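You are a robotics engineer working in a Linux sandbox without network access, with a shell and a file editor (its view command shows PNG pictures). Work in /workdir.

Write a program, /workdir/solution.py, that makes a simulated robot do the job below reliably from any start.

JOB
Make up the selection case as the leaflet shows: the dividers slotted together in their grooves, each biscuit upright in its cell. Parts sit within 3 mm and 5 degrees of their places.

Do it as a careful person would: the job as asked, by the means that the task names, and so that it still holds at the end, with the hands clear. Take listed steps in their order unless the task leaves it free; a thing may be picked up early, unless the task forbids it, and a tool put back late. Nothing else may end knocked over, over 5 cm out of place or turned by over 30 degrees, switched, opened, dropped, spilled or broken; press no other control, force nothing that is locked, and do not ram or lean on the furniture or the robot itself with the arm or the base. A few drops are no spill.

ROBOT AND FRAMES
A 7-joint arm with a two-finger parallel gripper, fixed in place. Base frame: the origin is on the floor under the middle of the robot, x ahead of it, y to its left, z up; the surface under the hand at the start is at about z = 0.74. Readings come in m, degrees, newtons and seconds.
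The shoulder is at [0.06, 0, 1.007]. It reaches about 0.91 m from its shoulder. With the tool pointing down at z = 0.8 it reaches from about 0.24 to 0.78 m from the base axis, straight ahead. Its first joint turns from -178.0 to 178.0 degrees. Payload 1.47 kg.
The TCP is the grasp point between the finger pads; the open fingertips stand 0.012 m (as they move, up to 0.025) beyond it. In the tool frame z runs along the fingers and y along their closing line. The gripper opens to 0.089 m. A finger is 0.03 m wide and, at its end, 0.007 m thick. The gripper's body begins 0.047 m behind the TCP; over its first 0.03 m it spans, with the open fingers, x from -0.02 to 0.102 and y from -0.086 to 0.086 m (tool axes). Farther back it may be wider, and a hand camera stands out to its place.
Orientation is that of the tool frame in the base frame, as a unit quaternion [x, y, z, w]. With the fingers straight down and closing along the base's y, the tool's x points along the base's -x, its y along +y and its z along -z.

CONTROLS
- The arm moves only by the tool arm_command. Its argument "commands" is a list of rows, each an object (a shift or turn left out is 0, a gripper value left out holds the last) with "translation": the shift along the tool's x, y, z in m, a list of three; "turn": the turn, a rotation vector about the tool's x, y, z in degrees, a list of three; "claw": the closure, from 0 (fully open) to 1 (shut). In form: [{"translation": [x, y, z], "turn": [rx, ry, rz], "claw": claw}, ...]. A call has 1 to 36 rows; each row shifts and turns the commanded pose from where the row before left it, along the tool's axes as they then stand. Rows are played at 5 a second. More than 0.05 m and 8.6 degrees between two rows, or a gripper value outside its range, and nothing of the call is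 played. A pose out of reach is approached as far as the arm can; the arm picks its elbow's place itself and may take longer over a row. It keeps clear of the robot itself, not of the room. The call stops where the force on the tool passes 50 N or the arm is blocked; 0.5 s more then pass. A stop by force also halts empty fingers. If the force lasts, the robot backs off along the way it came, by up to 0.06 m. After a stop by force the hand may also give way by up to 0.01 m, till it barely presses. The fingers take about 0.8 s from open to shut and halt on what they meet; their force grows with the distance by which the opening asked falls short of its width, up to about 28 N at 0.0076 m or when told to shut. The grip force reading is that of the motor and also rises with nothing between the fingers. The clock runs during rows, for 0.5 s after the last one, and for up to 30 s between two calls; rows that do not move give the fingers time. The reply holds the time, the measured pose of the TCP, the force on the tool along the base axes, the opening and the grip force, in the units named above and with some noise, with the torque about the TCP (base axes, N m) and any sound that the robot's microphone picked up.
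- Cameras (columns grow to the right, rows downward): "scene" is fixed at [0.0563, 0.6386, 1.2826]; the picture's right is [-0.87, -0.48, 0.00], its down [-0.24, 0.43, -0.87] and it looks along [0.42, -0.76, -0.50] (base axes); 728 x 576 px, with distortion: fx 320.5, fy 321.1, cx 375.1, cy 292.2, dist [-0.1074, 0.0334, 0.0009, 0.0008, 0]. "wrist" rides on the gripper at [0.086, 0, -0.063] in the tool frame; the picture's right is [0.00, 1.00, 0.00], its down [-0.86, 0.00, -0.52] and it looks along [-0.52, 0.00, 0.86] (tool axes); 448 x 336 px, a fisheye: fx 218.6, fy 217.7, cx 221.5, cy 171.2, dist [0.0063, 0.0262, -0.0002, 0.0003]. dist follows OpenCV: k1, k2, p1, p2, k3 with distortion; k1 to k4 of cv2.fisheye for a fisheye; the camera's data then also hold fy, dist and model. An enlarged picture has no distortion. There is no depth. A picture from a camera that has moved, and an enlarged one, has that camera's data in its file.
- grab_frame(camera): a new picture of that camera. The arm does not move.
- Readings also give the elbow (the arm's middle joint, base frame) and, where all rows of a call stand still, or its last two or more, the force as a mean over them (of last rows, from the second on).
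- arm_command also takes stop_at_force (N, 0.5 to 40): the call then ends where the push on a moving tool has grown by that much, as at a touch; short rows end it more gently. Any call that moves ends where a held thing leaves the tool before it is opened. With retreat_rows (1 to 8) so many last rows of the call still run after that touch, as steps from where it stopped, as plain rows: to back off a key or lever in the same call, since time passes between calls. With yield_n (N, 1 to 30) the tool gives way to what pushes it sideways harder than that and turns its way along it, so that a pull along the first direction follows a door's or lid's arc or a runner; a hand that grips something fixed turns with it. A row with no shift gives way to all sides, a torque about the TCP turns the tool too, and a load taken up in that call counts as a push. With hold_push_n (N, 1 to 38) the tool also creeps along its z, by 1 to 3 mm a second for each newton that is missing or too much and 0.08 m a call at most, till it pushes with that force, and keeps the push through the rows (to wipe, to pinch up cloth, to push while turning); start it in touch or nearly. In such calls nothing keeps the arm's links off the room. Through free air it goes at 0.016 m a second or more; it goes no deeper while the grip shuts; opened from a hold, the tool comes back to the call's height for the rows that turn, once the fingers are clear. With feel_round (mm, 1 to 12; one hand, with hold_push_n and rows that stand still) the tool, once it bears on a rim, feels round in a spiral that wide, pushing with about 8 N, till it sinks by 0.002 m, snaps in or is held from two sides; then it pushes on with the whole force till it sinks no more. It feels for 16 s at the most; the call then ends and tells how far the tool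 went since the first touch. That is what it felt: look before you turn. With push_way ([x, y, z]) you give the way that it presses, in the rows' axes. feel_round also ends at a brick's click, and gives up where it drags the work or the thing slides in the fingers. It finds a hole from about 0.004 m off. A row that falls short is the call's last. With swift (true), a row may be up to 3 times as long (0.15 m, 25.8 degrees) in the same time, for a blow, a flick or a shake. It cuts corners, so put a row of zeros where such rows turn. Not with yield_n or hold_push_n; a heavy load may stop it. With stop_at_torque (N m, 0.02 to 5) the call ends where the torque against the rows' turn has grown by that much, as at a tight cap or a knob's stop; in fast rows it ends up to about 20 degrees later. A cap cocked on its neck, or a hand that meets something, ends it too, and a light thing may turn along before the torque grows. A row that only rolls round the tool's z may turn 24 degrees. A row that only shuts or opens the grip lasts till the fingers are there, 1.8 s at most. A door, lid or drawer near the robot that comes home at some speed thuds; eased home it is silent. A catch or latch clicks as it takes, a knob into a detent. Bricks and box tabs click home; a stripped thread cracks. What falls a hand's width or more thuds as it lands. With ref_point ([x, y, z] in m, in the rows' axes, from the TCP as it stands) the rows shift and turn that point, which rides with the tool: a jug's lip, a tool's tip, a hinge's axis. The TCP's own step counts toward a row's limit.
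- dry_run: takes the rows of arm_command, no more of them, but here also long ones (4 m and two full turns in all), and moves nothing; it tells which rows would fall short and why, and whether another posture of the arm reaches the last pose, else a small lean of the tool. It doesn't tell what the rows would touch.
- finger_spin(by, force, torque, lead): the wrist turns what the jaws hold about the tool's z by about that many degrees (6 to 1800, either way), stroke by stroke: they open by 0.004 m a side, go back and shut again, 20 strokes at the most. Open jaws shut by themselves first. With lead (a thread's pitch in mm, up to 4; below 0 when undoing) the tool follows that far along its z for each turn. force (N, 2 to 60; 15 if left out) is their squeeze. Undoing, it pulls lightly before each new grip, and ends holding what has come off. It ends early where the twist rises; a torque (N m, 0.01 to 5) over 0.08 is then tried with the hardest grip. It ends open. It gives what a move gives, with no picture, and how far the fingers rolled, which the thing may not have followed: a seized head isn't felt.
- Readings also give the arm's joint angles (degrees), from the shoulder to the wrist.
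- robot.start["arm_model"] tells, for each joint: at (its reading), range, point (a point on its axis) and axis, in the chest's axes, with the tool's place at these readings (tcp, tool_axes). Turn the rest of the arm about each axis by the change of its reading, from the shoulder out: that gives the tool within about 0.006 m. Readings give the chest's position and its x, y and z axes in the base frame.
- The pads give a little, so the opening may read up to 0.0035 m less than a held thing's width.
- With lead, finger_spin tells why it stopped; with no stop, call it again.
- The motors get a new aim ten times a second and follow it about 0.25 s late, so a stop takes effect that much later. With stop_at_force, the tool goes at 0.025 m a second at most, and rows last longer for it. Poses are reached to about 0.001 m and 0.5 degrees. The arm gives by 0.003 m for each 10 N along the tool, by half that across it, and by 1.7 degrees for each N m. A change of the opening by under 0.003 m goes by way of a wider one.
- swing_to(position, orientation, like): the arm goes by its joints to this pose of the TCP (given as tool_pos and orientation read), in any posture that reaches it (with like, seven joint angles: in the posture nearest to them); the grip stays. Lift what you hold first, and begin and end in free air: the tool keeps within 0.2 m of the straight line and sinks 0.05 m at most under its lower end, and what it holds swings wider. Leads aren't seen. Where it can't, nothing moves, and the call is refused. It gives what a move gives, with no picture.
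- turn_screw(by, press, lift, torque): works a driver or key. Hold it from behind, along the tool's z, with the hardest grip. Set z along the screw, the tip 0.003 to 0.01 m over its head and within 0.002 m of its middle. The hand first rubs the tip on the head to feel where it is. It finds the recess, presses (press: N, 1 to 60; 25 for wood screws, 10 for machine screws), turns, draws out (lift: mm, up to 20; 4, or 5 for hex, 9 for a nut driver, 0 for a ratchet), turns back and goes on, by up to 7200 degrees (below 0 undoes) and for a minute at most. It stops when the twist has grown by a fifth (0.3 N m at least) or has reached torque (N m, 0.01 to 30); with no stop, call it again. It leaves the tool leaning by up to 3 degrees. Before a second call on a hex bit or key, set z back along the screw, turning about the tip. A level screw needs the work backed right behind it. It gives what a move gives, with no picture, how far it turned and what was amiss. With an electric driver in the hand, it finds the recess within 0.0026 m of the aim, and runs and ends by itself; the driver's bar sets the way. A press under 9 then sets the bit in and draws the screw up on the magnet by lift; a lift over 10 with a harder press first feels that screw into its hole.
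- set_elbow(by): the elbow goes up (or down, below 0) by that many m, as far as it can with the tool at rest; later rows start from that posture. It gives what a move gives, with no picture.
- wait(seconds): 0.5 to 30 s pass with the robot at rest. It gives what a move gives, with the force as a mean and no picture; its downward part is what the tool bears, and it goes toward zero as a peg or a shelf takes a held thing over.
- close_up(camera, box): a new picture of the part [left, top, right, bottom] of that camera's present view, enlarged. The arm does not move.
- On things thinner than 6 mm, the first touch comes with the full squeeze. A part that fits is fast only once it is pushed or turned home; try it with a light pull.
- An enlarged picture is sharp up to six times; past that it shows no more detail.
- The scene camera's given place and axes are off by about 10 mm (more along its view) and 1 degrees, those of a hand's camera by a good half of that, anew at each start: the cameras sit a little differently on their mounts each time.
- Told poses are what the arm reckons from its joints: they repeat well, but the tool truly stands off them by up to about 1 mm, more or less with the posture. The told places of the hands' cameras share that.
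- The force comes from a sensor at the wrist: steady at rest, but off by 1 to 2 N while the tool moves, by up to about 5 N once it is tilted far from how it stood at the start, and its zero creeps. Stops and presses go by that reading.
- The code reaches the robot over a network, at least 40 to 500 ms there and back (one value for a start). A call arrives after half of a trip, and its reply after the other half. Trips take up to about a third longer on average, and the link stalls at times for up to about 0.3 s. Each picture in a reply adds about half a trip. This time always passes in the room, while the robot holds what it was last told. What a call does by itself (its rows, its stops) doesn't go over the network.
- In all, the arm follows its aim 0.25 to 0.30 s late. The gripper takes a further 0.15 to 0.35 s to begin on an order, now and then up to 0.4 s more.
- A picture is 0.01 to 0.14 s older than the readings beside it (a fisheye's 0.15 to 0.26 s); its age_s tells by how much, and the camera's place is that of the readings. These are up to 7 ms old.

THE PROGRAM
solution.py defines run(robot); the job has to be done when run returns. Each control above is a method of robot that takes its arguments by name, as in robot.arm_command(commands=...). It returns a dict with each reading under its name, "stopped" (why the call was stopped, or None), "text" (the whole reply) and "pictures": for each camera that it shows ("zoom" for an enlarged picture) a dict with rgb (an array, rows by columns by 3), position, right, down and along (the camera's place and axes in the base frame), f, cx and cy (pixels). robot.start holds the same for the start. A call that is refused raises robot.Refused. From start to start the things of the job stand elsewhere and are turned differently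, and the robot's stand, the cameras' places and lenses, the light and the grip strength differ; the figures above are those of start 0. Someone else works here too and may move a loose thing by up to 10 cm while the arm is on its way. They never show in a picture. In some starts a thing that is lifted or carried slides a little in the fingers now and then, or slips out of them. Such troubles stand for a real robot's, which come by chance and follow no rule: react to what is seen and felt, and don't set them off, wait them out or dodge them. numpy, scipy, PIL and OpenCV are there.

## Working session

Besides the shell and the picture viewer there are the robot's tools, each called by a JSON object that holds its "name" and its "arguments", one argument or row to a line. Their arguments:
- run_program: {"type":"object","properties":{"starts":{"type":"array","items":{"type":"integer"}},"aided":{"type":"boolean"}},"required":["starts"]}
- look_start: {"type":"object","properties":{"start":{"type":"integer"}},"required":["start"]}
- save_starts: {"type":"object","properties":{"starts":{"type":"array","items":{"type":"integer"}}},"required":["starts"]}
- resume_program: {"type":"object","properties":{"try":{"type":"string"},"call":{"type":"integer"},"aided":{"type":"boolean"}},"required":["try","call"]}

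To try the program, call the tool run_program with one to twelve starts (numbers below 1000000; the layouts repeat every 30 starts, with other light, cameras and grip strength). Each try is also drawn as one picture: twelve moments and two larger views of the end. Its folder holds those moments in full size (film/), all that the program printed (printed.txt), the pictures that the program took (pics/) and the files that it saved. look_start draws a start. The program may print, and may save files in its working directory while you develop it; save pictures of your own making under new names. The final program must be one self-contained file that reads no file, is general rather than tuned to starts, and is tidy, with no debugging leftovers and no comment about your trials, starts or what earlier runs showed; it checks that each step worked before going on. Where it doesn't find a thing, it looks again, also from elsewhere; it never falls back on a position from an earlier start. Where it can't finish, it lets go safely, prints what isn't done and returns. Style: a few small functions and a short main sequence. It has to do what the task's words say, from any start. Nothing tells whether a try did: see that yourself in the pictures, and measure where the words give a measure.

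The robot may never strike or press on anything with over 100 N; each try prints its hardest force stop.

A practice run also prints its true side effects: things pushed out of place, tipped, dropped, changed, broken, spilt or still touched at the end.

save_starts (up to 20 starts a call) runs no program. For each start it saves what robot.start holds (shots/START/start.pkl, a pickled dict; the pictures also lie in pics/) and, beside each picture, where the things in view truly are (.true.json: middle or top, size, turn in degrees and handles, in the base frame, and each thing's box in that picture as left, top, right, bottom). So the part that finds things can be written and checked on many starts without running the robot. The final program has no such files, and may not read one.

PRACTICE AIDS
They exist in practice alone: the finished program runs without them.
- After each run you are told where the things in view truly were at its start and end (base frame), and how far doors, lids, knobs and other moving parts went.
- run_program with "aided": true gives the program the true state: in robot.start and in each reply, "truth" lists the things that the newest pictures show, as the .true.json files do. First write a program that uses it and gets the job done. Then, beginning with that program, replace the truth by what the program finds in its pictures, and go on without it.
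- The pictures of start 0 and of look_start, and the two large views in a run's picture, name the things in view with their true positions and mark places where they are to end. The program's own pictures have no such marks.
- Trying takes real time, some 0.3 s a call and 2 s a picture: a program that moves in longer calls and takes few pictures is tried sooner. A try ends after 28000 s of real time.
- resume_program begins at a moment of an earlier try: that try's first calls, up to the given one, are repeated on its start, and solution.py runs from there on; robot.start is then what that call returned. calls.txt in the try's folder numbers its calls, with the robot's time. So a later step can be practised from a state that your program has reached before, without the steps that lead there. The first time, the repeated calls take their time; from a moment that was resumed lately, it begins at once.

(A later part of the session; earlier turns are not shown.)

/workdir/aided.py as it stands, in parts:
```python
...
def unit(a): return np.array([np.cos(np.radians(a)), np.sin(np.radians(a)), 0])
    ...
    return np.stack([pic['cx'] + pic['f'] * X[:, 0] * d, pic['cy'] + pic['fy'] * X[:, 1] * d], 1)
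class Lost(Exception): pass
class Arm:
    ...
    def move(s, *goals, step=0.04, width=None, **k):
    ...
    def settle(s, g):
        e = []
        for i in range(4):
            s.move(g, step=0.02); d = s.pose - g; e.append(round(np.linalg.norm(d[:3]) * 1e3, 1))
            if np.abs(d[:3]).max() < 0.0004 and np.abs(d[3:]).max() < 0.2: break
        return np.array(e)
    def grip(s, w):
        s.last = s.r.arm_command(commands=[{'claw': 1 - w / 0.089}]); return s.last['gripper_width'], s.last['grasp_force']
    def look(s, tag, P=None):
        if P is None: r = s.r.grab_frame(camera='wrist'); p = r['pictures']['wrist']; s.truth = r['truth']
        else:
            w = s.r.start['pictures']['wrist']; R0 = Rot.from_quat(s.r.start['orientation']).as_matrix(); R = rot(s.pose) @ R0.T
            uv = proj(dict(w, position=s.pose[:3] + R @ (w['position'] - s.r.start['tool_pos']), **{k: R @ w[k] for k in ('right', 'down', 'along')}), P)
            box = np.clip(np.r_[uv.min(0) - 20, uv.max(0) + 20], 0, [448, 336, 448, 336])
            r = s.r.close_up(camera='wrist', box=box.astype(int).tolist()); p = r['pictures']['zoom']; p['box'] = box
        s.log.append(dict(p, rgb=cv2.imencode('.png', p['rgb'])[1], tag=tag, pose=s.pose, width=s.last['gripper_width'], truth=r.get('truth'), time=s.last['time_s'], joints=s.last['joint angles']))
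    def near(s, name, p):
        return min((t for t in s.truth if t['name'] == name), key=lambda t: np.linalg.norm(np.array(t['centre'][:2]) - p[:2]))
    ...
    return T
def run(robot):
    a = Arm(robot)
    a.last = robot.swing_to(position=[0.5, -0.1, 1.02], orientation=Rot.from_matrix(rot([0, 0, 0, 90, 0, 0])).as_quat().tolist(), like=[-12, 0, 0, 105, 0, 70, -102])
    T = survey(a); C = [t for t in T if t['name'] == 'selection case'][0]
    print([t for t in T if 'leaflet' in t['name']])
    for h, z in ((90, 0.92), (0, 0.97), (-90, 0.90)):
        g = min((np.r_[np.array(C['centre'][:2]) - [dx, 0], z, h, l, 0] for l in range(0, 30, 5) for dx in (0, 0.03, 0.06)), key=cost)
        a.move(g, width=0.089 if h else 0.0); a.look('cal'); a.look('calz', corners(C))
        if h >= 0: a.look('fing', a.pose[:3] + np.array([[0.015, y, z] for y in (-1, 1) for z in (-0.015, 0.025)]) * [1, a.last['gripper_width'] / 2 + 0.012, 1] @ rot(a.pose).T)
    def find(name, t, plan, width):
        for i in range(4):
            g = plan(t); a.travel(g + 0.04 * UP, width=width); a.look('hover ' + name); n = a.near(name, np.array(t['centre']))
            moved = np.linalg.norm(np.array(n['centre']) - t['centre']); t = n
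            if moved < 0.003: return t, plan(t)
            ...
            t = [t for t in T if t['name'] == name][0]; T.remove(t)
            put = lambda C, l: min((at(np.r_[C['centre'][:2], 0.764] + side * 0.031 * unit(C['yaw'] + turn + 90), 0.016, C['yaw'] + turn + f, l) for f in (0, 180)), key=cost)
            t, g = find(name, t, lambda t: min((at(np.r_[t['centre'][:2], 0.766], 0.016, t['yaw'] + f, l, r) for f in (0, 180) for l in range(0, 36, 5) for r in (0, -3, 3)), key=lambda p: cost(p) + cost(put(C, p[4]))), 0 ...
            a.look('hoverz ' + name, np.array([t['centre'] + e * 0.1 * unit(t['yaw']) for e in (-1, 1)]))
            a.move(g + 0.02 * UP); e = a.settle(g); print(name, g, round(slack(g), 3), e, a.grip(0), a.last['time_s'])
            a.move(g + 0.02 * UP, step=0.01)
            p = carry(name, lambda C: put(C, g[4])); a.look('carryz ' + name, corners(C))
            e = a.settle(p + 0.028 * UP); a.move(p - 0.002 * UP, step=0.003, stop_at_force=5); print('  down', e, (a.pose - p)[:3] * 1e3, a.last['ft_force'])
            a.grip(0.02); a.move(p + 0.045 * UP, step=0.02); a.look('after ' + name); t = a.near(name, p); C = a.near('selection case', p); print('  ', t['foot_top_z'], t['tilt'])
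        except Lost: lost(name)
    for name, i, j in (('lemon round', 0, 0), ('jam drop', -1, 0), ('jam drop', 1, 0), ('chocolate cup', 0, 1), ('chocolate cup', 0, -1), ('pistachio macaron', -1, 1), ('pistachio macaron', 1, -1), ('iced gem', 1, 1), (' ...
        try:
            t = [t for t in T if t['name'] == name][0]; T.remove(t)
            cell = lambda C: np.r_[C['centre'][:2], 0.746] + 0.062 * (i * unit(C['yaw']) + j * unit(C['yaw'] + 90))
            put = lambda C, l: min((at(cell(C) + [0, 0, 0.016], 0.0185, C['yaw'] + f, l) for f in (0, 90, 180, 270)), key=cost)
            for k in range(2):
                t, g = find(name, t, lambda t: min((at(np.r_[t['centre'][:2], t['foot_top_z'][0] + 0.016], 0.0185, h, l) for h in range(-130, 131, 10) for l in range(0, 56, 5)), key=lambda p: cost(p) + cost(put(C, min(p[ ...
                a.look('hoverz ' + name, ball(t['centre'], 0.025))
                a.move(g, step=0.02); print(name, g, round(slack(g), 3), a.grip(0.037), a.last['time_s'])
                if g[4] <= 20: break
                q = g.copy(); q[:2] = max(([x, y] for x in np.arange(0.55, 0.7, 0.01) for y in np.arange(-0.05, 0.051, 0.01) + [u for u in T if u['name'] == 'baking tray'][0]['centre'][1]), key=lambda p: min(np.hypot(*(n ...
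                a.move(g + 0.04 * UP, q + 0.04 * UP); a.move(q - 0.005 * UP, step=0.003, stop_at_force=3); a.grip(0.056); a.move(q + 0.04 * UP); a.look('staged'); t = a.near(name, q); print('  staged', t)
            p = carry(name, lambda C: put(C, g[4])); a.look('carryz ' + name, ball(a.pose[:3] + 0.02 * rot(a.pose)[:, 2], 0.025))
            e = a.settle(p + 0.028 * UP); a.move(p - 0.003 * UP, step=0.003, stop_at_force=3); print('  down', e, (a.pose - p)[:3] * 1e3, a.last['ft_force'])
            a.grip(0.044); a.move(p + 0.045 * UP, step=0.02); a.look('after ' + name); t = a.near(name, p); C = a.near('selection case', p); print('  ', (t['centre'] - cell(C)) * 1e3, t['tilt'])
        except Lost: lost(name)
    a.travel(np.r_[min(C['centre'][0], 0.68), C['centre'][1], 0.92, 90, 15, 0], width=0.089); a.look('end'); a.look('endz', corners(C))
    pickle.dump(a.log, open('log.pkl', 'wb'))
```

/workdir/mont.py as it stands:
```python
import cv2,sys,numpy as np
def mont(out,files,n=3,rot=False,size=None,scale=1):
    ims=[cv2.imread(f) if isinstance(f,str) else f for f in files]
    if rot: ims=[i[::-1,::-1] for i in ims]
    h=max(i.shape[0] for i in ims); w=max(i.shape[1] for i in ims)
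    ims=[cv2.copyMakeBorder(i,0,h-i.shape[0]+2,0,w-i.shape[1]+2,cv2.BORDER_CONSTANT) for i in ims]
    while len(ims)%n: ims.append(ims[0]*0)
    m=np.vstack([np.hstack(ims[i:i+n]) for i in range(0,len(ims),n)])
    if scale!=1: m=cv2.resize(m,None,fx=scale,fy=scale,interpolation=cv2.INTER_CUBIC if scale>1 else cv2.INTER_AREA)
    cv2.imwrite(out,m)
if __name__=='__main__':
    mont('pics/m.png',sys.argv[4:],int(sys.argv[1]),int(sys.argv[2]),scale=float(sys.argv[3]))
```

{"name": "run_program", "arguments": {
  "starts": [34],
  "aided": true
}}

```text
start 34: the program ran to its end; ended at 332 s after 240 calls; force stops 0; side effects: none; picture: runs/007_start34/film.png
truly, at the start (base frame, m): selection case middle [0.583, 0.085, 0.755], turned -89.0 degrees; cream divider middle [0.523, 0.304, 0.76], turned -60.0 degrees; cream divider middle [0.558, 0.324, 0.76], turned -60.0 degrees; black divider middle [0.593, 0.344, 0.76], turned -60.0 degrees; black divider middle [0.627, 0.364, 0.76], turned -60.0 degrees; iced gem middle [0.581, -0.158, 0.757], turned 78.0 degrees; chocolate cup middle [0.349, -0.233, 0.754], turned 18.0 degrees; pistachio macaron middle [0.649, -0.211, 0.757], turned 101.0 degrees; jam drop middle [0.57, -0.24, 0.757], turned 124.0 degrees; lemon round middle [0.764, -0.16, 0.754], turned 139.0 degrees; jam drop middle [0.383, 0.074, 0.754], turned 130.0 degrees; pistachio macaron middle [0.753, -0.279, 0.754], turned -117.0 degrees; chocolate cup middle [0.4, -0.012, 0.754], turned 108.0 degrees; iced gem middle [0.511, -0.17, 0.757], turned -15.0 degrees; divider rack middle [0.575, 0.334, 0.748], turned -60.0 degrees; fuse cap middle [0.528, 0.511, 0.751], turned 90.0 degrees
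truly, at the end (base frame, m): selection case middle [0.582, 0.085, 0.755], turned -89.0 degrees; cream divider middle [0.613, 0.085, 0.758], turned -89.0 degrees; cream divider middle [0.55, 0.084, 0.758], turned -89.0 degrees; black divider middle [0.581, 0.115, 0.758], turned 1.0 degrees; black divider middle [0.582, 0.053, 0.758], turned 1.0 degrees; iced gem middle [0.645, 0.024, 0.759], turned 80.0 degrees; chocolate cup middle [0.644, 0.086, 0.759], turned 18.0 degrees; pistachio macaron middle [0.643, 0.148, 0.759], turned 102.0 degrees; jam drop middle [0.581, 0.146, 0.759], turned 124.0 degrees; lemon round middle [0.582, 0.086, 0.759], turned 128.0 degrees; jam drop middle [0.583, 0.023, 0.759], turned 130.0 degrees; pistachio macaron middle [0.518, 0.022, 0.759], turned -145.0 degrees; chocolate cup middle [0.519, 0.083, 0.759], turned 103.0 degrees; iced gem middle [0.519, 0.146, 0.759], turned -13.0 degrees; selection leaflet middle [0.846, 0.111, 0.873], turned -89.0 degrees; baking tray middle [0.593, -0.152, 0.744], turned -90.0 degrees
aw 0 0.004 21.9
  down [0.3 0.4 0.4 0.3] [-0.159   0.0047  0.2   ] [0.0, 0.4, 0.2]
   [0.746, 0.77] 0
black divider [  0.627   0.364   0.782 -60.      0.      0.   ] 0.051 [0.2] (0.004, 22.2) 112.2
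  carried [-0.4  1.1 22.1] tilt 0 yaw 0 0.004 22.0
  down [1.1 0.6 0.7 0.9] [-0.041   0.2953  0.3   ] [-0.2, 1.2, 0.4]
   [0.746, 0.77] 0
lemon round [  0.7637  -0.1584   0.7744 -80.       5.       0.    ] 0.011 (0.04, 6.8) 138.1
  carried [-1.   0.4 21. ] tilt 0 yaw 39 0.04 7.8
  down [0.3 0.4 0.4 0.6] [ 1.0281 -0.1121  6.0704] [-0.2, 0.0, 0.2]
   [ 0.  1. 13.] 0
jam drop [  0.57    -0.24     0.7785 -90.       0.       0.    ] 0.161 (0.0395, 6.1) 161.6
  carried [ 1.  -0.4 20.4] tilt 0 yaw 34 0.0395 6.7
  down [0.5 0.8 0.7 1. ] [0.282  0.0094 6.6   ] [-0.1, 0.1, 1.0]
   [ 0.082  -0.9906 13.    ] 0
jam drop [  0.383    0.074    0.7745 -90.       0.       0.    ] 0.393 (0.04, 7.5) 183.5
  carried [ 0.5  0.5 20.9] tilt 0 yaw 39 0.04 6.4
  down [0.5 0.7 0.8 0.9] [ 0.218  -0.0094  6.1   ] [-0.3, 0.0, 0.3]
   [-0.082  -0.0094 13.    ] 0
chocolate cup [  0.349   -0.233    0.7745 -90.       0.       0.    ] 0.353 (0.04, 7.9) 204.4
  carried [ 0.5  0.4 21.3] tilt 0 yaw -72 0.04 8.3
  down [0.7 0.8 0.8 0.9] [0.7094 0.118  6.5   ] [-0.4, 0.0, 0.3]
   [ 0.0094  0.918  13.    ] 0
chocolate cup [  0.4     -0.012    0.7745 -90.       0.       0.    ] 0.384 (0.04, 8.0) 226.4
  carried [ 0.9  0.  21.1] tilt 1 yaw 13 0.0395 7.4
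  down [1.  0.7 1.1 1. ] [-0.4094  0.082   6.    ] [-0.4, 0.0, -0.1]
   [-0.0094 -0.918  13.    ] 0
pistachio macaron [  0.649   -0.211    0.7785 -90.       0.       0.    ] 0.099 (0.0395, 6.8) 248.1
  carried [-0.9 -0.4 21.5] tilt 0 yaw 11 0.0395 6.1
  down [0.4] [ 0.3915 -0.0726  6.2   ] [-0.1, 0.0, 0.0]
   [ 1.0915  0.9274 13.    ] 0
pistachio macaron [  0.7514  -0.2762   0.7742 -60.      10.       0.    ] 0.013 (0.0395, 6.3) 268.0
  carried [-1.2  0.7 21.4] tilt 3 yaw -57 0.0395 6.6
  down [0.9 1.  0.9 0.3] [ 0.0646 -0.0394  6.3811] [0.1, -0.2, -0.2]
   [-3.0915  1.0726 13.    ] 0
iced gem [  0.581   -0.158    0.7785 -90.       0.       0.    ] 0.18 (0.0395, 6.6) 290.7
  carried [-0.3  0.6 20.3] tilt 0 yaw -12 0.0395 6.6
  down [0.7 0.8 0.9 0.7] [-0.0726 -0.5915  6.    ] [-0.4, -0.1, 0.4]
   [-0.0726 -0.0915 13.    ] 0
iced gem [  0.511   -0.17     0.7785 -90.       0.       0.    ] 0.242 (0.04, 6.9) 310.7
  carried [ 0.4  0.4 21. ] tilt 0 yaw 75 0.04 6.3
  down [0.5 0.6 0.8 0.8] [0.5726 0.2915 6.3   ] [-0.2, -0.2, 0.1]
   [ 0.0726  0.0915 13.    ] 0
```

```bash
cd /workdir; R=$(ls -d runs/*/ | tail -1); cut -c1-260 $R/printed.txt | head -30; du -sh $R
```

```text
[{'name': 'selection leaflet', 'centre': [0.846, 0.111, 0.873], 'size': [0.42, 0.193, 0.265], 'yaw': -89.0, 'tilt': 0, 'foot_top_z': [0.74, 1.005]}]
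cream divider [  0.523   0.304   0.782 -60.      0.      0.   ] 0.17 [0.7 1.1 0.7 0.8] (0.004, 21.8) 36.2
  carried [-0.2 -0.1 21. ] tilt 1 yaw 0 0.004 21.9
  down [0.6 0.6 0.8 0.8] [ 0.0047  0.559  -0.5   ] [-1.1, -0.3, 3.4]
   [0.746, 0.77] 0
cream divider [  0.558   0.324   0.782 -60.      0.      0.   ] 0.13 [0.3 0.6 0.9 0.8] (0.004, 22.2) 64.0
  carried [-0.8 -0.4 21.6] tilt 0 yaw 0 0.004 22.1
  down [0.5] [ 0.0953 -0.059  -0.3   ] [0.1, 0.2, 0.5]
   [0.746, 0.77] 0
black divider [  0.593   0.344   0.782 -60.      0.      0.   ] 0.09 [0.6 0.5 1.1 0.3] (0.004, 22.0) 87.6
  carried [-0.2  0.4 22.4] tilt 1 yaw 0 0.004 21.9
  down [0.3 0.4 0.4 0.3] [-0.159   0.0047  0.2   ] [0.0, 0.4, 0.2]
   [0.746, 0.77] 0
black divider [  0.627   0.364   0.782 -60.      0.      0.   ] 0.051 [0.2] (0.004, 22.2) 112.2
  carried [-0.4  1.1 22.1] tilt 0 yaw 0 0.004 22.0
  down [1.1 0.6 0.7 0.9] [-0.041   0.2953  0.3   ] [-0.2, 1.2, 0.4]
   [0.746, 0.77] 0
lemon round [  0.7637  -0.1584   0.7744 -80.       5.       0.    ] 0.011 (0.04, 6.8) 138.1
  carried [-1.   0.4 21. ] tilt 0 yaw 39 0.04 7.8
  down [0.3 0.4 0.4 0.6] [ 1.0281 -0.1121  6.0704] [-0.2, 0.0, 0.2]
   [ 0.  1. 13.] 0
jam drop [  0.57    -0.24     0.7785 -90.       0.       0.    ] 0.161 (0.0395, 6.1) 161.6
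  carried [ 1.  -0.4 20.4] tilt 0 yaw 34 0.0395 6.7
  down [0.5 0.8 0.7 1. ] [0.282  0.0094 6.6   ] [-0.1, 0.1, 1.0]
   [ 0.082  -0.9906 13.    ] 0
jam drop [  0.383    0.074    0.7745 -90.       0.       0.    ] 0.393 (0.04, 7.5) 183.5
  carried [ 0.5  0.5 20.9] tilt 0 yaw 39 0.04 6.4
  down [0.5 0.7 0.8 0.9] [ 0.218  -0.0094  6.1   ] [-0.3, 0.0, 0.3]
   [-0.082  -0.0094 13.    ] 0
chocolate cup [  0.349   -0.233    0.7745 -90.       0.       0.    ] 0.353 (0.04, 7.9) 204.4
33M	runs/007_start34/
```

```bash
cd /workdir; python3 - <<'E'
s=open('aided.py').read()
s=s.replace("class Lost(","_f = open('trace.txt', 'w'); _p = print\ndef print(*a): _p(*a, file=_f, flush=True)\nclass Lost(")
s=s.replace("""        for i in range(4):
            s.move(g, step=0.02); d = s.pose - g;""","""        for i in range(2):
            s.move(g if i == 0 else g + 0.5 * d, step=0.02); d = s.pose - g;""").replace("< 0.0004 and","< 0.0006 and")
s=s.replace("cell(C) + [0, 0, 0.016], 0.0185","cell(C) + [0, 0, 0.018], 0.0237").replace("t['foot_top_z'][0] + 0.016], 0.0185","t['foot_top_z'][0] + (0.018 if l <= 20 else 0.016)], 0.0237 if l <= 20 else 0.017").replace("a.grip(0.037)","a.grip(0.033)")
s=s.replace("a.grip(0.044);","a.grip(0.0415);").replace("a.look('after ' + name); t = a.near(name, p); C = a.near('selection case', p); print('  ', t['foot_top_z'], t['tilt'])","pass")
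s=s.replace("a.look('after ' + name); t = a.near(name, p); C = a.near('selection case', p); print('  ', (t['centre'] - cell(C)) * 1e3, t['tilt'])","pass")
s=s.replace("def run(robot):\n    a = Arm(robot)\n","def run(robot):\n    a = Arm(robot)\n    try: job(a, robot)\n    finally: pickle.dump(a.log, open('log.pkl', 'wb'))\ndef job(a, robot):\n")
s=s.replace("    pickle.dump(a.log, open('log.pkl', 'wb'))\n","""    C = a.near('selection case', a.pose)
    for t in a.truth:
        d = np.array(t['centre']) - C['centre']; print('END', t['name'], (np.array([d @ unit(C['yaw']), d @ unit(C['yaw'] + 90), d[2]]) * 1e3).round(1), t['tilt'])
""")
open('aided.py','w').write(s)
E
cp aided.py solution.py; tail -8 aided.py
```

```text
            p = carry(name, lambda C: put(C, g[4])); a.look('carryz ' + name, ball(a.pose[:3] + 0.02 * rot(a.pose)[:, 2], 0.025))
            e = a.settle(p + 0.028 * UP); a.move(p - 0.003 * UP, step=0.003, stop_at_force=3); print('  down', e, (a.pose - p)[:3] * 1e3, a.last['ft_force'])
            a.grip(0.0415); a.move(p + 0.045 * UP, step=0.02); pass
        except Lost: lost(name)
    a.travel(np.r_[min(C['centre'][0], 0.68), C['centre'][1], 0.92, 90, 15, 0], width=0.089); a.look('end'); a.look('endz', corners(C))
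    C = a.near('selection case', a.pose)
    for t in a.truth:
        d = np.array(t['centre']) - C['centre']; print('END', t['name'], (np.array([d @ unit(C['yaw']), d @ unit(C['yaw'] + 90), d[2]]) * 1e3).round(1), t['tilt'])
```

{"name": "run_program", "arguments": {
  "starts": [11,14,18,19,10,16],
  "aided": true
}}

```text
start 11: the program ran to its end; ended at 327 s after 209 calls; force stops 0; side effects: none; picture: runs/008_start11/film.png
truly, at the start (base frame, m): selection case middle [0.656, 0.055, 0.755], turned -95.0 degrees; cream divider middle [0.602, 0.279, 0.76], turned -84.0 degrees; cream divider middle [0.641, 0.283, 0.76], turned -84.0 degrees; black divider middle [0.681, 0.287, 0.76], turned -84.0 degrees; black divider middle [0.721, 0.291, 0.76], turned -84.0 degrees; iced gem middle [0.727, -0.227, 0.757], turned -39.0 degrees; chocolate cup middle [0.483, 0.205, 0.754], turned -93.0 degrees; pistachio macaron middle [0.568, -0.27, 0.757], turned 7.0 degrees; jam drop middle [0.464, -0.266, 0.754], turned -155.0 degrees; lemon round middle [0.427, -0.123, 0.754], turned 161.0 degrees; jam drop middle [0.713, -0.111, 0.757], turned 141.0 degrees; pistachio macaron middle [0.443, -0.028, 0.754], turned -85.0 degrees; chocolate cup middle [0.589, -0.2, 0.757], turned -97.0 degrees; iced gem middle [0.922, -0.128, 0.754], turned 53.0 degrees; baking tray middle [0.643, -0.202, 0.744], turned -90.0 degrees; divider rack middle [0.661, 0.285, 0.748], turned -84.0 degrees
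truly, at the end (base frame, m): selection case middle [0.656, 0.055, 0.755], turned -95.0 degrees; cream divider middle [0.687, 0.052, 0.758], turned -95.0 degrees; cream divider middle [0.625, 0.058, 0.758], turned -95.0 degrees; black divider middle [0.659, 0.086, 0.758], turned -5.0 degrees; black divider middle [0.653, 0.024, 0.758], turned 175.0 degrees; iced gem middle [0.713, -0.012, 0.759], turned -44.0 degrees; chocolate cup middle [0.718, 0.049, 0.759], turned -100.0 degrees; pistachio macaron middle [0.723, 0.111, 0.759], turned 3.0 degrees; jam drop middle [0.662, 0.117, 0.759], turned -157.0 degrees; lemon round middle [0.656, 0.055, 0.759], turned 158.0 degrees; jam drop middle [0.651, -0.006, 0.759], turned 136.0 degrees; pistachio macaron middle [0.589, -0.002, 0.759], turned -90.0 degrees; chocolate cup middle [0.594, 0.06, 0.759], turned -103.0 degrees; iced gem middle [0.6, 0.122, 0.759], turned 51.0 degrees; divider rack middle [0.661, 0.285, 0.748], turned -84.0 degrees; selection leaflet middle [0.917, 0.167, 0.873], turned -80.0 degrees

start 14: the program ran to its end; ended at 420 s after 222 calls; force stops 0; side effects: none; picture: runs/008_start14/film.png
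truly, at the start (base frame, m): selection case middle [0.693, 0.096, 0.755], turned -97.0 degrees; cream divider middle [0.627, 0.319, 0.76], turned -88.0 degrees; cream divider middle [0.667, 0.32, 0.76], turned -88.0 degrees; black divider middle [0.707, 0.322, 0.76], turned -88.0 degrees; black divider middle [0.747, 0.323, 0.76], turned -88.0 degrees; iced gem middle [0.899, -0.18, 0.754], turned 89.0 degrees; chocolate cup middle [0.611, -0.14, 0.757], turned 105.0 degrees; pistachio macaron middle [0.865, -0.248, 0.754], turned 30.0 degrees; jam drop middle [0.47, 0.022, 0.754], turned 151.0 degrees; lemon round middle [0.693, -0.162, 0.757], turned -96.0 degrees; jam drop middle [0.458, -0.051, 0.754], turned 10.0 degrees; pistachio macaron middle [0.499, -0.253, 0.754], turned -156.0 degrees; chocolate cup middle [0.509, 0.136, 0.754], turned -12.0 degrees; iced gem middle [0.766, -0.082, 0.757], turned 26.0 degrees; baking tray middle [0.693, -0.152, 0.744], turned -90.0 degrees
truly, at the end (base frame, m): selection case middle [0.696, 0.062, 0.755], turned -97.0 degrees; cream divider middle [0.727, 0.058, 0.758], turned -97.0 degrees; cream divider middle [0.665, 0.065, 0.758], turned -97.0 degrees; black divider middle [0.7, 0.092, 0.758], turned 173.0 degrees; black divider middle [0.692, 0.031, 0.758], turned 173.0 degrees; iced gem middle [0.752, -0.007, 0.759], turned 79.0 degrees; chocolate cup middle [0.758, 0.054, 0.759], turned 96.0 degrees; pistachio macaron middle [0.6, -0.11, 0.757], turned 33.0 degrees; jam drop middle [0.704, 0.123, 0.759], turned 144.0 degrees; lemon round middle [0.697, 0.063, 0.759], turned -105.0 degrees; jam drop middle [0.688, 0.0, 0.759], turned 4.0 degrees; pistachio macaron middle [0.628, 0.009, 0.759], turned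 -163.0 degrees; chocolate cup middle [0.635, 0.07, 0.759], turned -19.0 degrees; iced gem middle [0.642, 0.131, 0.759], turned 18.0 degrees; baking tray middle [0.689, -0.16, 0.744], turned -91.0 degrees; selection leaflet middle [0.964, 0.168, 0.873], turned -89.0 degrees

start 18: the program ran to its end; ended at 354 s after 196 calls; force stops 0; side effects: none; picture: runs/008_start18/film.png
truly, at the start (base frame, m): selection case middle [0.732, 0.205, 0.755], turned -2.0 degrees; cream divider middle [0.504, 0.419, 0.76], turned -61.0 degrees; cream divider middle [0.539, 0.438, 0.76], turned -61.0 degrees; black divider middle [0.574, 0.458, 0.76], turned -61.0 degrees; black divider middle [0.609, 0.477, 0.76], turned -61.0 degrees; iced gem middle [0.67, -0.129, 0.757], turned 1.0 degrees; chocolate cup middle [0.687, 0.013, 0.757], turned -65.0 degrees; pistachio macaron middle [0.463, -0.1, 0.754], turned 55.0 degrees; jam drop middle [0.487, -0.185, 0.754], turned -81.0 degrees; lemon round middle [0.732, -0.055, 0.757], turned 64.0 degrees; jam drop middle [0.667, -0.187, 0.754], turned 81.0 degrees; pistachio macaron middle [0.451, 0.059, 0.754], turned 164.0 degrees; chocolate cup middle [0.466, 0.187, 0.754], turned -15.0 degrees; iced gem middle [0.766, 0.018, 0.757], turned 26.0 degrees
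truly, at the end (base frame, m): selection case middle [0.732, 0.206, 0.755], turned -2.0 degrees; cream divider middle [0.733, 0.238, 0.758], turned -2.0 degrees; cream divider middle [0.731, 0.175, 0.758], turned -2.0 degrees; black divider middle [0.701, 0.207, 0.758], turned 88.0 degrees; black divider middle [0.763, 0.205, 0.758], turned -92.0 degrees; iced gem middle [0.797, 0.266, 0.759], turned 90.0 degrees; chocolate cup middle [0.734, 0.268, 0.759], turned 23.0 degrees; pistachio macaron middle [0.672, 0.27, 0.759], turned -127.0 degrees; jam drop middle [0.669, 0.209, 0.759], turned 97.0 degrees; lemon round middle [0.732, 0.207, 0.759], turned -118.0 degrees; jam drop middle [0.666, -0.188, 0.754], turned 91.0 degrees; pistachio macaron middle [0.792, 0.143, 0.759], turned -108.0 degrees; chocolate cup middle [0.729, 0.145, 0.759], turned 163.0 degrees; iced gem middle [0.668, 0.147, 0.759], turned -155.0 degrees; selection leaflet middle [0.961, 0.253, 0.873], turned -88.0 degrees; baking tray middle [0.693, -0.052, 0.744], turned -90.0 degrees

start 19: the program ran to its end; ended at 370 s after 207 calls; force stops 0; side effects: none; picture: runs/008_start19/film.png
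truly, at the start (base frame, m): selection case middle [0.655, 0.183, 0.755], turned -91.0 degrees; cream divider middle [0.477, 0.394, 0.76], turned -75.0 degrees; cream divider middle [0.516, 0.405, 0.76], turned -75.0 degrees; black divider middle [0.555, 0.415, 0.76], turned -75.0 degrees; black divider middle [0.593, 0.426, 0.76], turned -75.0 degrees; iced gem middle [0.716, -0.052, 0.757], turned 90.0 degrees; chocolate cup middle [0.394, 0.038, 0.754], turned -122.0 degrees; pistachio macaron middle [0.645, -0.075, 0.757], turned 178.0 degrees; jam drop middle [0.445, -0.137, 0.754], turned 105.0 degrees; lemon round middle [0.916, -0.049, 0.754], turned 177.0 degrees; jam drop middle [0.503, 0.184, 0.754], turned -17.0 degrees; pistachio macaron middle [0.823, -0.132, 0.754], turned -28.0 degrees; chocolate cup middle [0.707, 0.035, 0.757], turned -124.0 degrees; iced gem middle [0.599, 0.013, 0.757], turned -10.0 degrees; baking tray middle [0.643, -0.052, 0.744], turned -90.0 degrees
truly, at the end (base frame, m): selection case middle [0.654, 0.183, 0.755], turned -91.0 degrees; cream divider middle [0.686, 0.183, 0.758], turned -91.0 degrees; cream divider middle [0.623, 0.184, 0.758], turned -91.0 degrees; black divider middle [0.655, 0.214, 0.758], turned -1.0 degrees; black divider middle [0.654, 0.152, 0.758], turned -1.0 degrees; iced gem middle [0.715, 0.121, 0.759], turned 89.0 degrees; chocolate cup middle [0.716, 0.182, 0.759], turned -123.0 degrees; pistachio macaron middle [0.718, 0.244, 0.759], turned 177.0 degrees; jam drop middle [0.656, 0.244, 0.759], turned 105.0 degrees; lemon round middle [0.655, 0.182, 0.759], turned 175.0 degrees; jam drop middle [0.653, 0.12, 0.759], turned -18.0 degrees; pistachio macaron middle [0.591, 0.123, 0.759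], turned -81.0 degrees; chocolate cup middle [0.592, 0.185, 0.759], turned -126.0 degrees; iced gem middle [0.593, 0.246, 0.759], turned -11.0 degrees; selection leaflet middle [0.886, 0.257, 0.873], turned -93.0 degrees; baking tray middle [0.643, -0.052, 0.744], turned -90.0 degrees

start 10: the program ran to its end; ended at 500 s after 212 calls; force stops 0; side effects: none; picture: runs/008_start10/film.png
truly, at the start (base frame, m): selection case middle [0.592, 0.099, 0.755], turned 101.0 degrees; cream divider middle [0.487, 0.351, 0.76], turned -88.0 degrees; cream divider middle [0.527, 0.352, 0.76], turned -88.0 degrees; black divider middle [0.567, 0.354, 0.76], turned -88.0 degrees; black divider middle [0.607, 0.355, 0.76], turned -88.0 degrees; iced gem middle [0.718, -0.212, 0.757], turned -40.0 degrees; chocolate cup middle [0.763, 0.074, 0.754], turned -22.0 degrees; pistachio macaron middle [0.631, -0.108, 0.757], turned 44.0 degrees; jam drop middle [0.615, -0.288, 0.754], turned 171.0 degrees; lemon round middle [0.421, -0.158, 0.754], turned -13.0 degrees; jam drop middle [0.901, -0.215, 0.754], turned -26.0 degrees; pistachio macaron middle [0.446, -0.26, 0.754], turned 57.0 degrees; chocolate cup middle [0.401, -0.008, 0.754], turned 121.0 degrees; iced gem middle [0.547, -0.104, 0.757], turned 50.0 degrees; baking tray middle [0.643, -0.152, 0.744], turned -90.0 degrees
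truly, at the end (base frame, m): selection case middle [0.593, 0.099, 0.755], turned 101.0 degrees; cream divider middle [0.562, 0.093, 0.758], turned 101.0 degrees; cream divider middle [0.623, 0.105, 0.758], turned 101.0 degrees; black divider middle [0.598, 0.068, 0.758], turned 11.0 degrees; black divider middle [0.587, 0.129, 0.758], turned 11.0 degrees; iced gem middle [0.521, 0.147, 0.759], turned 151.0 degrees; chocolate cup middle [0.532, 0.088, 0.759], turned 169.0 degrees; pistachio macaron middle [0.544, 0.026, 0.759], turned -125.0 degrees; jam drop middle [0.604, 0.038, 0.759], turned 2.0 degrees; lemon round middle [0.593, 0.098, 0.759], turned 179.0 degrees; jam drop middle [0.581, 0.159, 0.759], turned 165.0 degrees; pistachio macaron middle [0.643, 0.171, 0.759], turned -112.0 degrees; chocolate cup middle [0.654, 0.111, 0.759], turned -49.0 degrees; iced gem middle [0.667, 0.05, 0.759], turned -118.0 degrees; baking tray middle [0.643, -0.152, 0.744], turned -90.0 degrees; divider rack middle [0.547, 0.353, 0.748], turned -88.0 degrees

start 16: the program ran to its end; ended at 350 s after 191 calls; force stops 0; side effects: none; picture: runs/008_start16/film.png
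truly, at the start (base frame, m): selection case middle [0.514, 0.248, 0.755], turned -96.0 degrees; cream divider middle [0.451, 0.538, 0.76], turned -109.0 degrees; cream divider middle [0.488, 0.525, 0.76], turned -109.0 degrees; black divider middle [0.526, 0.512, 0.76], turned -109.0 degrees; black divider middle [0.564, 0.498, 0.76], turned -109.0 degrees; iced gem middle [0.4, -0.061, 0.754], turned 72.0 degrees; chocolate cup middle [0.579, 0.083, 0.757], turned -110.0 degrees; pistachio macaron middle [0.676, 0.052, 0.757], turned -141.0 degrees; jam drop middle [0.367, 0.059, 0.754], turned -114.0 degrees; lemon round middle [0.577, -0.139, 0.754], turned 32.0 degrees; jam drop middle [0.663, 0.143, 0.754], turned 83.0 degrees; pistachio macaron middle [0.566, -0.014, 0.757], turned -49.0 degrees; chocolate cup middle [0.437, 0.08, 0.754], turned 133.0 degrees; iced gem middle [0.676, 0.304, 0.754], turned 158.0 degrees
truly, at the end (base frame, m): selection case middle [0.513, 0.248, 0.755], turned -95.0 degrees; cream divider middle [0.442, 0.532, 0.759], turned -114.0 degrees; cream divider middle [0.482, 0.251, 0.758], turned 85.0 degrees; black divider middle [0.516, 0.279, 0.758], turned 175.0 degrees; black divider middle [0.51, 0.217, 0.758], turned 175.0 degrees; iced gem middle [0.568, 0.179, 0.759], turned 66.0 degrees; chocolate cup middle [0.576, 0.242, 0.759], turned -115.0 degrees; pistachio macaron middle [0.581, 0.303, 0.759], turned -146.0 degrees; jam drop middle [0.519, 0.309, 0.759], turned -120.0 degrees; lemon round middle [0.514, 0.247, 0.759], turned 27.0 degrees; jam drop middle [0.508, 0.187, 0.759], turned 78.0 degrees; pistachio macaron middle [0.446, 0.19, 0.759], turned -55.0 degrees; chocolate cup middle [0.451, 0.253, 0.759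], turned 125.0 degrees; iced gem middle [0.457, 0.315, 0.759], turned 153.0 degrees; baking tray middle [0.593, -0.002, 0.744], turned -90.0 degrees; divider rack middle [0.507, 0.518, 0.748], turned -109.0 degrees
```

```bash
cd /workdir; for R in $(ls -d runs/*/ | tail -6); do echo $R; grep -E "STOP|LOST|MOVED|SOUND|staged|^\[" $R/trace.txt | cut -c1-250; done
```

```text
runs/008_start10/
[{'name': 'selection leaflet', 'centre': [0.911, 0.069, 0.873], 'size': [0.42, 0.193, 0.265], 'yaw': -92.0, 'tilt': 0, 'foot_top_z': [0.74, 1.005]}]
  staged {'name': 'jam drop', 'centre': [0.593, -0.207, 0.757], 'size': [0.041, 0.041, 0.027], 'yaw': -26.0, 'tilt': 0, 'foot_top_z': [0.744, 0.771]}
runs/008_start11/
[{'name': 'selection leaflet', 'centre': [0.888, 0.144, 0.873], 'size': [0.42, 0.193, 0.265], 'yaw': -88.0, 'tilt': 0, 'foot_top_z': [0.74, 1.005]}]
  staged {'name': 'iced gem', 'centre': [0.703, -0.255, 0.757], 'size': [0.041, 0.041, 0.027], 'yaw': 53.0, 'tilt': 0, 'foot_top_z': [0.744, 0.771]}
runs/008_start14/
[]
MOVED case 0.03413209633175203 142.1
MOVED lemon round 0.006082762530298225 160.2 [0.692, -0.168, 0.757]
MOVED chocolate cup 0.003999999999999976 232.6 [0.611, -0.144, 0.757]
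  staged {'name': 'pistachio macaron', 'centre': [0.596, -0.11, 0.757], 'size': [0.041, 0.041, 0.027], 'yaw': 30.0, 'tilt': 0, 'foot_top_z': [0.744, 0.771]}
STOP 307.9 stopped in row 8: the held thing left the tool; the commanded pose is now the measured one [  0.5969   0.0144   0.8297 -93.7267  -0.2455   0.0731] 0.0323 0.0
LOST pistachio macaron {'name': 'pistachio macaron', 'centre': [0.6, -0.11, 0.757], 'size': [0.041, 0.041, 0.027], 'yaw': 33.0, 'tilt': 0, 'foot_top_z': [0.744, 0.771]}
  staged {'name': 'iced gem', 'centre': [0.556, -0.206, 0.759], 'size': [0.041, 0.041, 0.027], 'yaw': 88.0, 'tilt': 19, 'foot_top_z': [0.739, 0.778]}
MOVED iced gem 0.008062257748298544 386.8 [0.762, -0.089, 0.757]
runs/008_start16/
[{'name': 'selection leaflet', 'centre': [0.863, 0.254, 0.873], 'size': [0.42, 0.193, 0.265], 'yaw': -93.0, 'tilt': 0, 'foot_top_z': [0.74, 1.005]}]
STOP 47.2 stopped in row 8: the held thing left the tool; the commanded pose is now the measured one [ 0.4709  0.4745  0.8259 35.0569  0.1093 -0.0345] 0.0 22.5
LOST cream divider {'name': 'cream divider', 'centre': [0.488, 0.525, 0.76], 'size': [0.189, 0.004, 0.024], 'yaw': -109.0, 'tilt': 0, 'foot_top_z': [0.748, 0.772]}
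runs/008_start18/
[{'name': 'selection leaflet', 'centre': [0.961, 0.253, 0.873], 'size': [0.42, 0.193, 0.265], 'yaw': -88.0, 'tilt': 0, 'foot_top_z': [0.74, 1.005]}]
STOP 191.3 stopped in row 5: the held thing left the tool; the commanded pose is now the measured one [  0.6456  -0.1856   0.8281 -90.4438   9.4146  -0.4514] 0.0329 0.0
LOST jam drop {'name': 'jam drop', 'centre': [0.666, -0.188, 0.754], 'size': [0.041, 0.041, 0.027], 'yaw': 91.0, 'tilt': 0, 'foot_top_z': [0.74, 0.767]}
runs/008_start19/
[{'name': 'selection leaflet', 'centre': [0.886, 0.257, 0.873], 'size': [0.42, 0.193, 0.265], 'yaw': -93.0, 'tilt': 0, 'foot_top_z': [0.74, 1.005]}]
  staged {'name': 'lemon round', 'centre': [0.561, -0.106, 0.757], 'size': [0.041, 0.041, 0.027], 'yaw': 177.0, 'tilt': 0, 'foot_top_z': [0.744, 0.771]}
```

```bash
cd /workdir; for s in 16 18; do echo == $s; grep -v -e ^END runs/008_start$s/trace.txt | cut -c1-110 | tr -s ' ' | awk '/^ /{printf "%s |", $0; next}{printf "\n%s |", $0}' | sed -E 's/down \[[^]]*\]/down/' | cut -c1-230; done; grep -h carried runs/008_start1[0149]/trace.txt | tr -s ' ' | cut -d' ' -f3-8 | tr '\n' ';'
cat > lib.py <<'E'
import pickle,cv2,numpy as np,glob
from mont import mont
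def load(run):
    L=pickle.load(open(f'runs/{run}/log.pkl','rb'))
    for p in L: p['rgb']=cv2.imdecode(p['rgb'],1)
    return L
def bgr(p): return p['rgb'][...,::-1].copy()
E
python3 -c "
from lib import *
o=[]
for s in (16,11,14):
    L=load(f'008_start{s}')
    o+=[bgr(p) for p in L if p['tag']=='survey']+[bgr(p) for p in L if p['tag'] in ('lost',)][:1]
    if s==11: o+=[[bgr(p) for p in L if p['tag']=='hover iced gem'][1]]
mont('pics/m.png',o,4)
"
```

```text
== 16

[{'name': 'selection leaflet', 'centre': [0.863, 0.254, 0.873], 'size': [0.42, 0.193, 0.265], 'yaw': -93.0, 't |
cream divider [ 0.451 0.538 0.782 71. 0. 0. ] 0.059 [0.3 0.3] (0.004, 26.2) 42.9 |
STOP 47.2 stopped in row 8: the held thing left the tool; the commanded pose is now the measured one [ 0.4709  |
LOST cream divider {'name': 'cream divider', 'centre': [0.488, 0.525, 0.76], 'size': [0.189, 0.004, 0.024], 'y |
cream divider [ 0.488 0.525 0.782 71. 0. 0. ] 0.047 [0.5] (0.004, 25.7) 61.6 | carried [ 0.5 -0.5 23.1] tilt 0 yaw 0 0.004 25.2 | down [0.1302 0.4596 0.5 ] [0.6, -0.1, 0.8] |
black divider [ 0.526 0.512 0.782 71. 0. 0. ] 0.032 [0.8] (0.004, 25.5) 93.4 | carried [ 0.1 -0.6 22.2] tilt 0 yaw 0 0.004 25.6 | down [-0.1404 -0.2302 0.1 ] [0.6, 0.2, 0.8] |
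black divider [ 0.564 0.499 0.782 71. 0. 0. ] 0.015 [0.6] (0.004, 25.8) 119.0 | carried [-0.8 -0.2 22.8] tilt 0 yaw 0 0.004 25.8 | down [ 0.1404 -0.2698 0.3 ] [0.4, -0.1, 0.7] |
lemon round [ 0.577 -0.139 0.7817 -90. 0. 0. ] 0.189 (0.0385, 13.0) 145.6 | carried [ 0.7 0.2 28.5] tilt 0 yaw -58 0.0385 13.1 | down [0. 0.3 0.1] [0.5, -0.3, 0.9] |
jam drop [ 0.367 0.059 0.7817 -90. 0. 0. ] 0.411 (0.0389, 16.2) 168.2 | carried [ 0.1 0.4 27.8] tilt 0 yaw -25 0.0389 15.8 | down [-0.5808 -0.2604 -0.5 ] [0.5, -0.1, 0.9] |
jam drop [ 0.663 0.143 0.7817 -90. 0. 0. ] 0.105 (0.0385, 14.0) 191.7 | carried [-0.5 0.4 28.6] tilt 0 yaw -7 0.0385 13.3 | down [0.4808 0.5604 0.4 ] [-0.2, -0.7, 1.0] |
chocolate cup [ 0.579 0.083 0.7857 -90. 0. 0. ] 0.198 (0.0392, 15.0) 214.1 | carried [-0.3 0.5 27.3] tilt 0 yaw -19 0.0392 14.8 | down [ 0.7396 -0.1192 -1. ] [0.5, -0.5, 0.9] |
chocolate cup [ 0.437 0.08 0.7817 -90. 0. 0. ] 0.339 (0.0389, 15.7) 235.1 | carried [ 0.3 0.3 33. ] tilt 0 yaw 40 0.0367 10.7 | down [-0.1396 -0.4808 4.3 ] [0.4, -0.6, 1.4] |
pistachio macaron [ 0.676 0.052 0.7857 -90. 0. 0. ] 0.106 (0.0385, 13.7) 258.9 | carried [ 0.2 0.1 28. ] tilt 0 yaw -51 0.0385 13.7 | down [ 0.1589 -0.1796 0.2 ] [0.4, -0.7, 0.9] |
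pistachio macaron [ 0.566 -0.014 0.7857 -90. 0. 0. ] 0.218 (0.0385, 13.4) 281.1 | carried [ 0.8 0.4 28.4] tilt 1 yaw 41 0.0385 12.9 | down [ 0.1411 -0.7204 0.4 ] [0.4, -0.2, 1.1] |
iced gem [ 0.4 -0.061 0.7817 -90. 0. 0. ] 0.379 (0.0385, 13.6) 304.2 | carried [ 0. 0.2 28.7] tilt 1 yaw -19 0.0385 13.6 | down [ 0.0204 -0.1589 -0. ] [0.1, -0.4, 1.2] |
iced gem [ 0.676 0.304 0.7817 -90. 0. 0. ] 0.037 (0.0385, 13.3) 327.1 | carried [ 0.7 0.6 29.1] tilt 1 yaw 68 0.0385 13.7 | down [-0.3396 0.2323 0.8 ] [0.3, -0.4, 0.4] |
== 18

[{'name': 'selection leaflet', 'centre': [0.961, 0.253, 0.873], 'size': [0.42, 0.193, 0.265], 'yaw': -88.0, 't |
cream divider [ 0.504 0.419 0.782 -61. 0. 0. ] 0.114 [0.2 0.1] (0.0038, 26.4) 33.0 | carried [ 0.4 -0.9 21.5] tilt 0 yaw 0 0.0038 25.6 | down [ 0.5181 0.5189 21.8 ] [0.2, 0.3, -0.4] |
cream divider [ 0.539 0.438 0.782 -61. 0. 0. ] 0.075 [0.8 1. ] (0.0038, 25.8) 55.8 | carried [-1.1 -0.8 21.3] tilt 0 yaw 0 0.0038 25.8 | down [ 0.2819 -0.5189 -0.1 ] [0.2, 0.3, 0.3] |
black divider [ 0.574 0.458 0.782 -61. 0. 0. ] 0.036 [0.9 0.7] (0.0038, 25.4) 80.7 | carried [ 0.6 -0. 21.8] tilt 0 yaw 0 0.0038 26.0 | down [ 0.0811 -0.6819 9.1 ] [0.2, 0.7, -0.1] |
black divider [ 0.611 0.4734 0.7815 119. 15. 0. ] 0.008 [1. 1.1] (0.0038, 25.7) 106.6 | carried [-1.1 -0.3 21.1] tilt 11 yaw 0 0.0038 25.8 | down [-0.2366 0.1205 2.5452] [-0.2, 1.1, 1.3] |
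lemon round [ 0.732 -0.055 0.7857 -90. 0. 0. ] 0.05 (0.0385, 12.4) 133.2 | carried [ 1.3 -0.1 29.1] tilt 0 yaw -26 0.0385 12.4 | down [-0.1 -0.1 0.8] [0.1, 0.6, 0.7] |
jam drop [ 0.487 -0.185 0.7817 -90. 0. 0. ] 0.259 (0.0385, 13.3) 162.4 | carried [ 1.2 -0.9 28.1] tilt 0 yaw 9 0.0385 13.2 | down [-0.8378 -0.0638 0.1 ] [0.6, 0.9, 0.5] |
jam drop [ 0.667 -0.1809 0.7809 -90. 15. 0. ] 0.106 (0.0385, 13.7) 189.8 |
STOP 191.3 stopped in row 5: the held thing left the tool; the commanded pose is now the measured one [ 0.645 |
LOST jam drop {'name': 'jam drop', 'centre': [0.666, -0.188, 0.754], 'size': [0.041, 0.041, 0.027], 'yaw': 91. |
chocolate cup [ 0.687 0.0151 0.7856 -90. 5. 0. ] 0.096 (0.0392, 14.5) 202.9 | carried [-1. -0.2 27.8] tilt 0 yaw 25 0.0388 14.4 | down [-0.2994 -0.2343 0.0902] [0.3, 0.4, 1.0] |
chocolate cup [ 0.466 0.187 0.7817 -90. 0. 0. ] 0.277 (0.0385, 13.9) 226.5 | carried [ 0.3 -0.4 28.7] tilt 0 yaw 74 0.0385 13.6 | down [-0.1362 0.0622 0.2 ] [0.3, 0.7, 0.8] |
pistachio macaron [ 0.463 -0.1 0.7817 -90. 0. 0. ] 0.309 (0.0381, 11.8) 256.1 | carried [ 0.4 0. 28. ] tilt 0 yaw -35 0.0381 13.1 | down [ 0.0985 -0.126 0.4 ] [0.5, 0.8, 0.5] |
pistachio macaron [ 0.451 0.0631 0.7813 -90. 10. 0. ] 0.319 (0.0388, 13.6) 285.4 | carried [-0.6 -0.8 28.2] tilt 1 yaw 74 0.0388 13.3 | down [ 0.1145 -0.0176 -0.4399] [0.2, 0.2, 0.8] |
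iced gem [ 0.67 -0.1209 0.7843 -90. 20. 0. ] 0.114 (0.0392, 14.9) 309.2 | carried [-1.3 -0.4 27.1] tilt 0 yaw -88 0.0392 14.4 | down [ 0.3749 -0.3814 -0.0707] [0.6, 0.8, 0.2] |
iced gem [ 0.766 0.018 0.7857 -90. 0. 0. ] 0.018 (0.0388, 12.9) 333.8 | carried [ 1.3 -0.4 29.2] tilt 0 yaw -63 0.0381 11.9 | down [0.326 0.0985 1.6 ] [0.1, 0.8, 0.6] |
[ 0. 0.1 22.2] tilt 0;[-0.2 0.1 22.7] tilt 0 yaw;[-0.5 0.4 22.5] tilt 0 yaw;[ 0.6 0.1 22. ] tilt;[-0.3 -0.3 28.4] tilt 0 yaw;[-1. -0.1 28.9] tilt 0 yaw;[-0.7 0.4 28.2] tilt 0 yaw;[-0.4 0.5 28.2] tilt 0 yaw;[ 0.6 0. 27.8] tilt 0;[-0.8 0.4 28.7] tilt 0 yaw;[-0.5 0.2 28.8] tilt 0 yaw;[-1.4 0.3 27.8] tilt 0 yaw;[-1.1 -0.3 28. ] tilt 0;[ 0.2 0.4 22.9] tilt 0;[-0.6 -0.2 21.9] tilt 0 yaw;[-0.8 0.4 22.4] tilt 0 yaw;[-0.8 0.5 22. ] tilt 1;[-0.4 0.3 28.9] tilt 1 yaw;[ 0.1 0.2 31.4] tilt 0;[-0.6 0.5 28.2] tilt 0 yaw;[-0.3 -0.2 29.4] tilt 0 yaw;[ 0.4 -0.3 27.8] tilt 0;[ 0.6 -0.1 28. ] tilt;[ 0.5 0.5 27.5] tilt 0;[-0.8 0.8 29.2] tilt 0 yaw;[ 0.9 -0.3 31.3] tilt 0;[ 0.2 0.5 22.6] tilt 1;[-0.8 -0. 21.6] tilt 0 yaw;[-0.2 0.8 22.7] tilt 1 yaw;[-1.1 0.6 24.6] tilt 8 yaw;[-0.5 0.5 24.8] tilt 8 yaw;[-0.9 0.1 28.7] tilt 0 yaw;[ 0.4 -0.2 28.2] tilt 1;[ 0.6 -0.3 27.3] tilt 0;[ 0.3 0.2 29. ] tilt;[-0.2 -0.4 28.2] tilt 1 yaw;[-0.5 -0.1 28.7] tilt 0 yaw;[-0.9 -0.8 22.6] tilt 18 yaw;[-0.1 -0.3 27.8] tilt 0 yaw;[-0.2 0.2 22.6] tilt 0 yaw;[-0.4 0.3 22.9] tilt 0 yaw;[-0.6 0.2 21.6] tilt 0 yaw;[ 0.6 0.1 22.7] tilt 0;[ 0.6 0.2 27.7] tilt 1;[-0.1 0.4 27.5] tilt 1 yaw;[ 1.2 -0.4 28.4] tilt 0;[-0.7 0. 27.3] tilt 1 yaw;[-1.2 0.3 28.1] tilt 0 yaw;[ 0.2 0.6 28. ] tilt;[-1.2 0.1 27.1] tilt 0 yaw;[-0.2 -0.1 28. ] tilt 1;[ 0.1 -0.3 27.4] tilt 0;
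```

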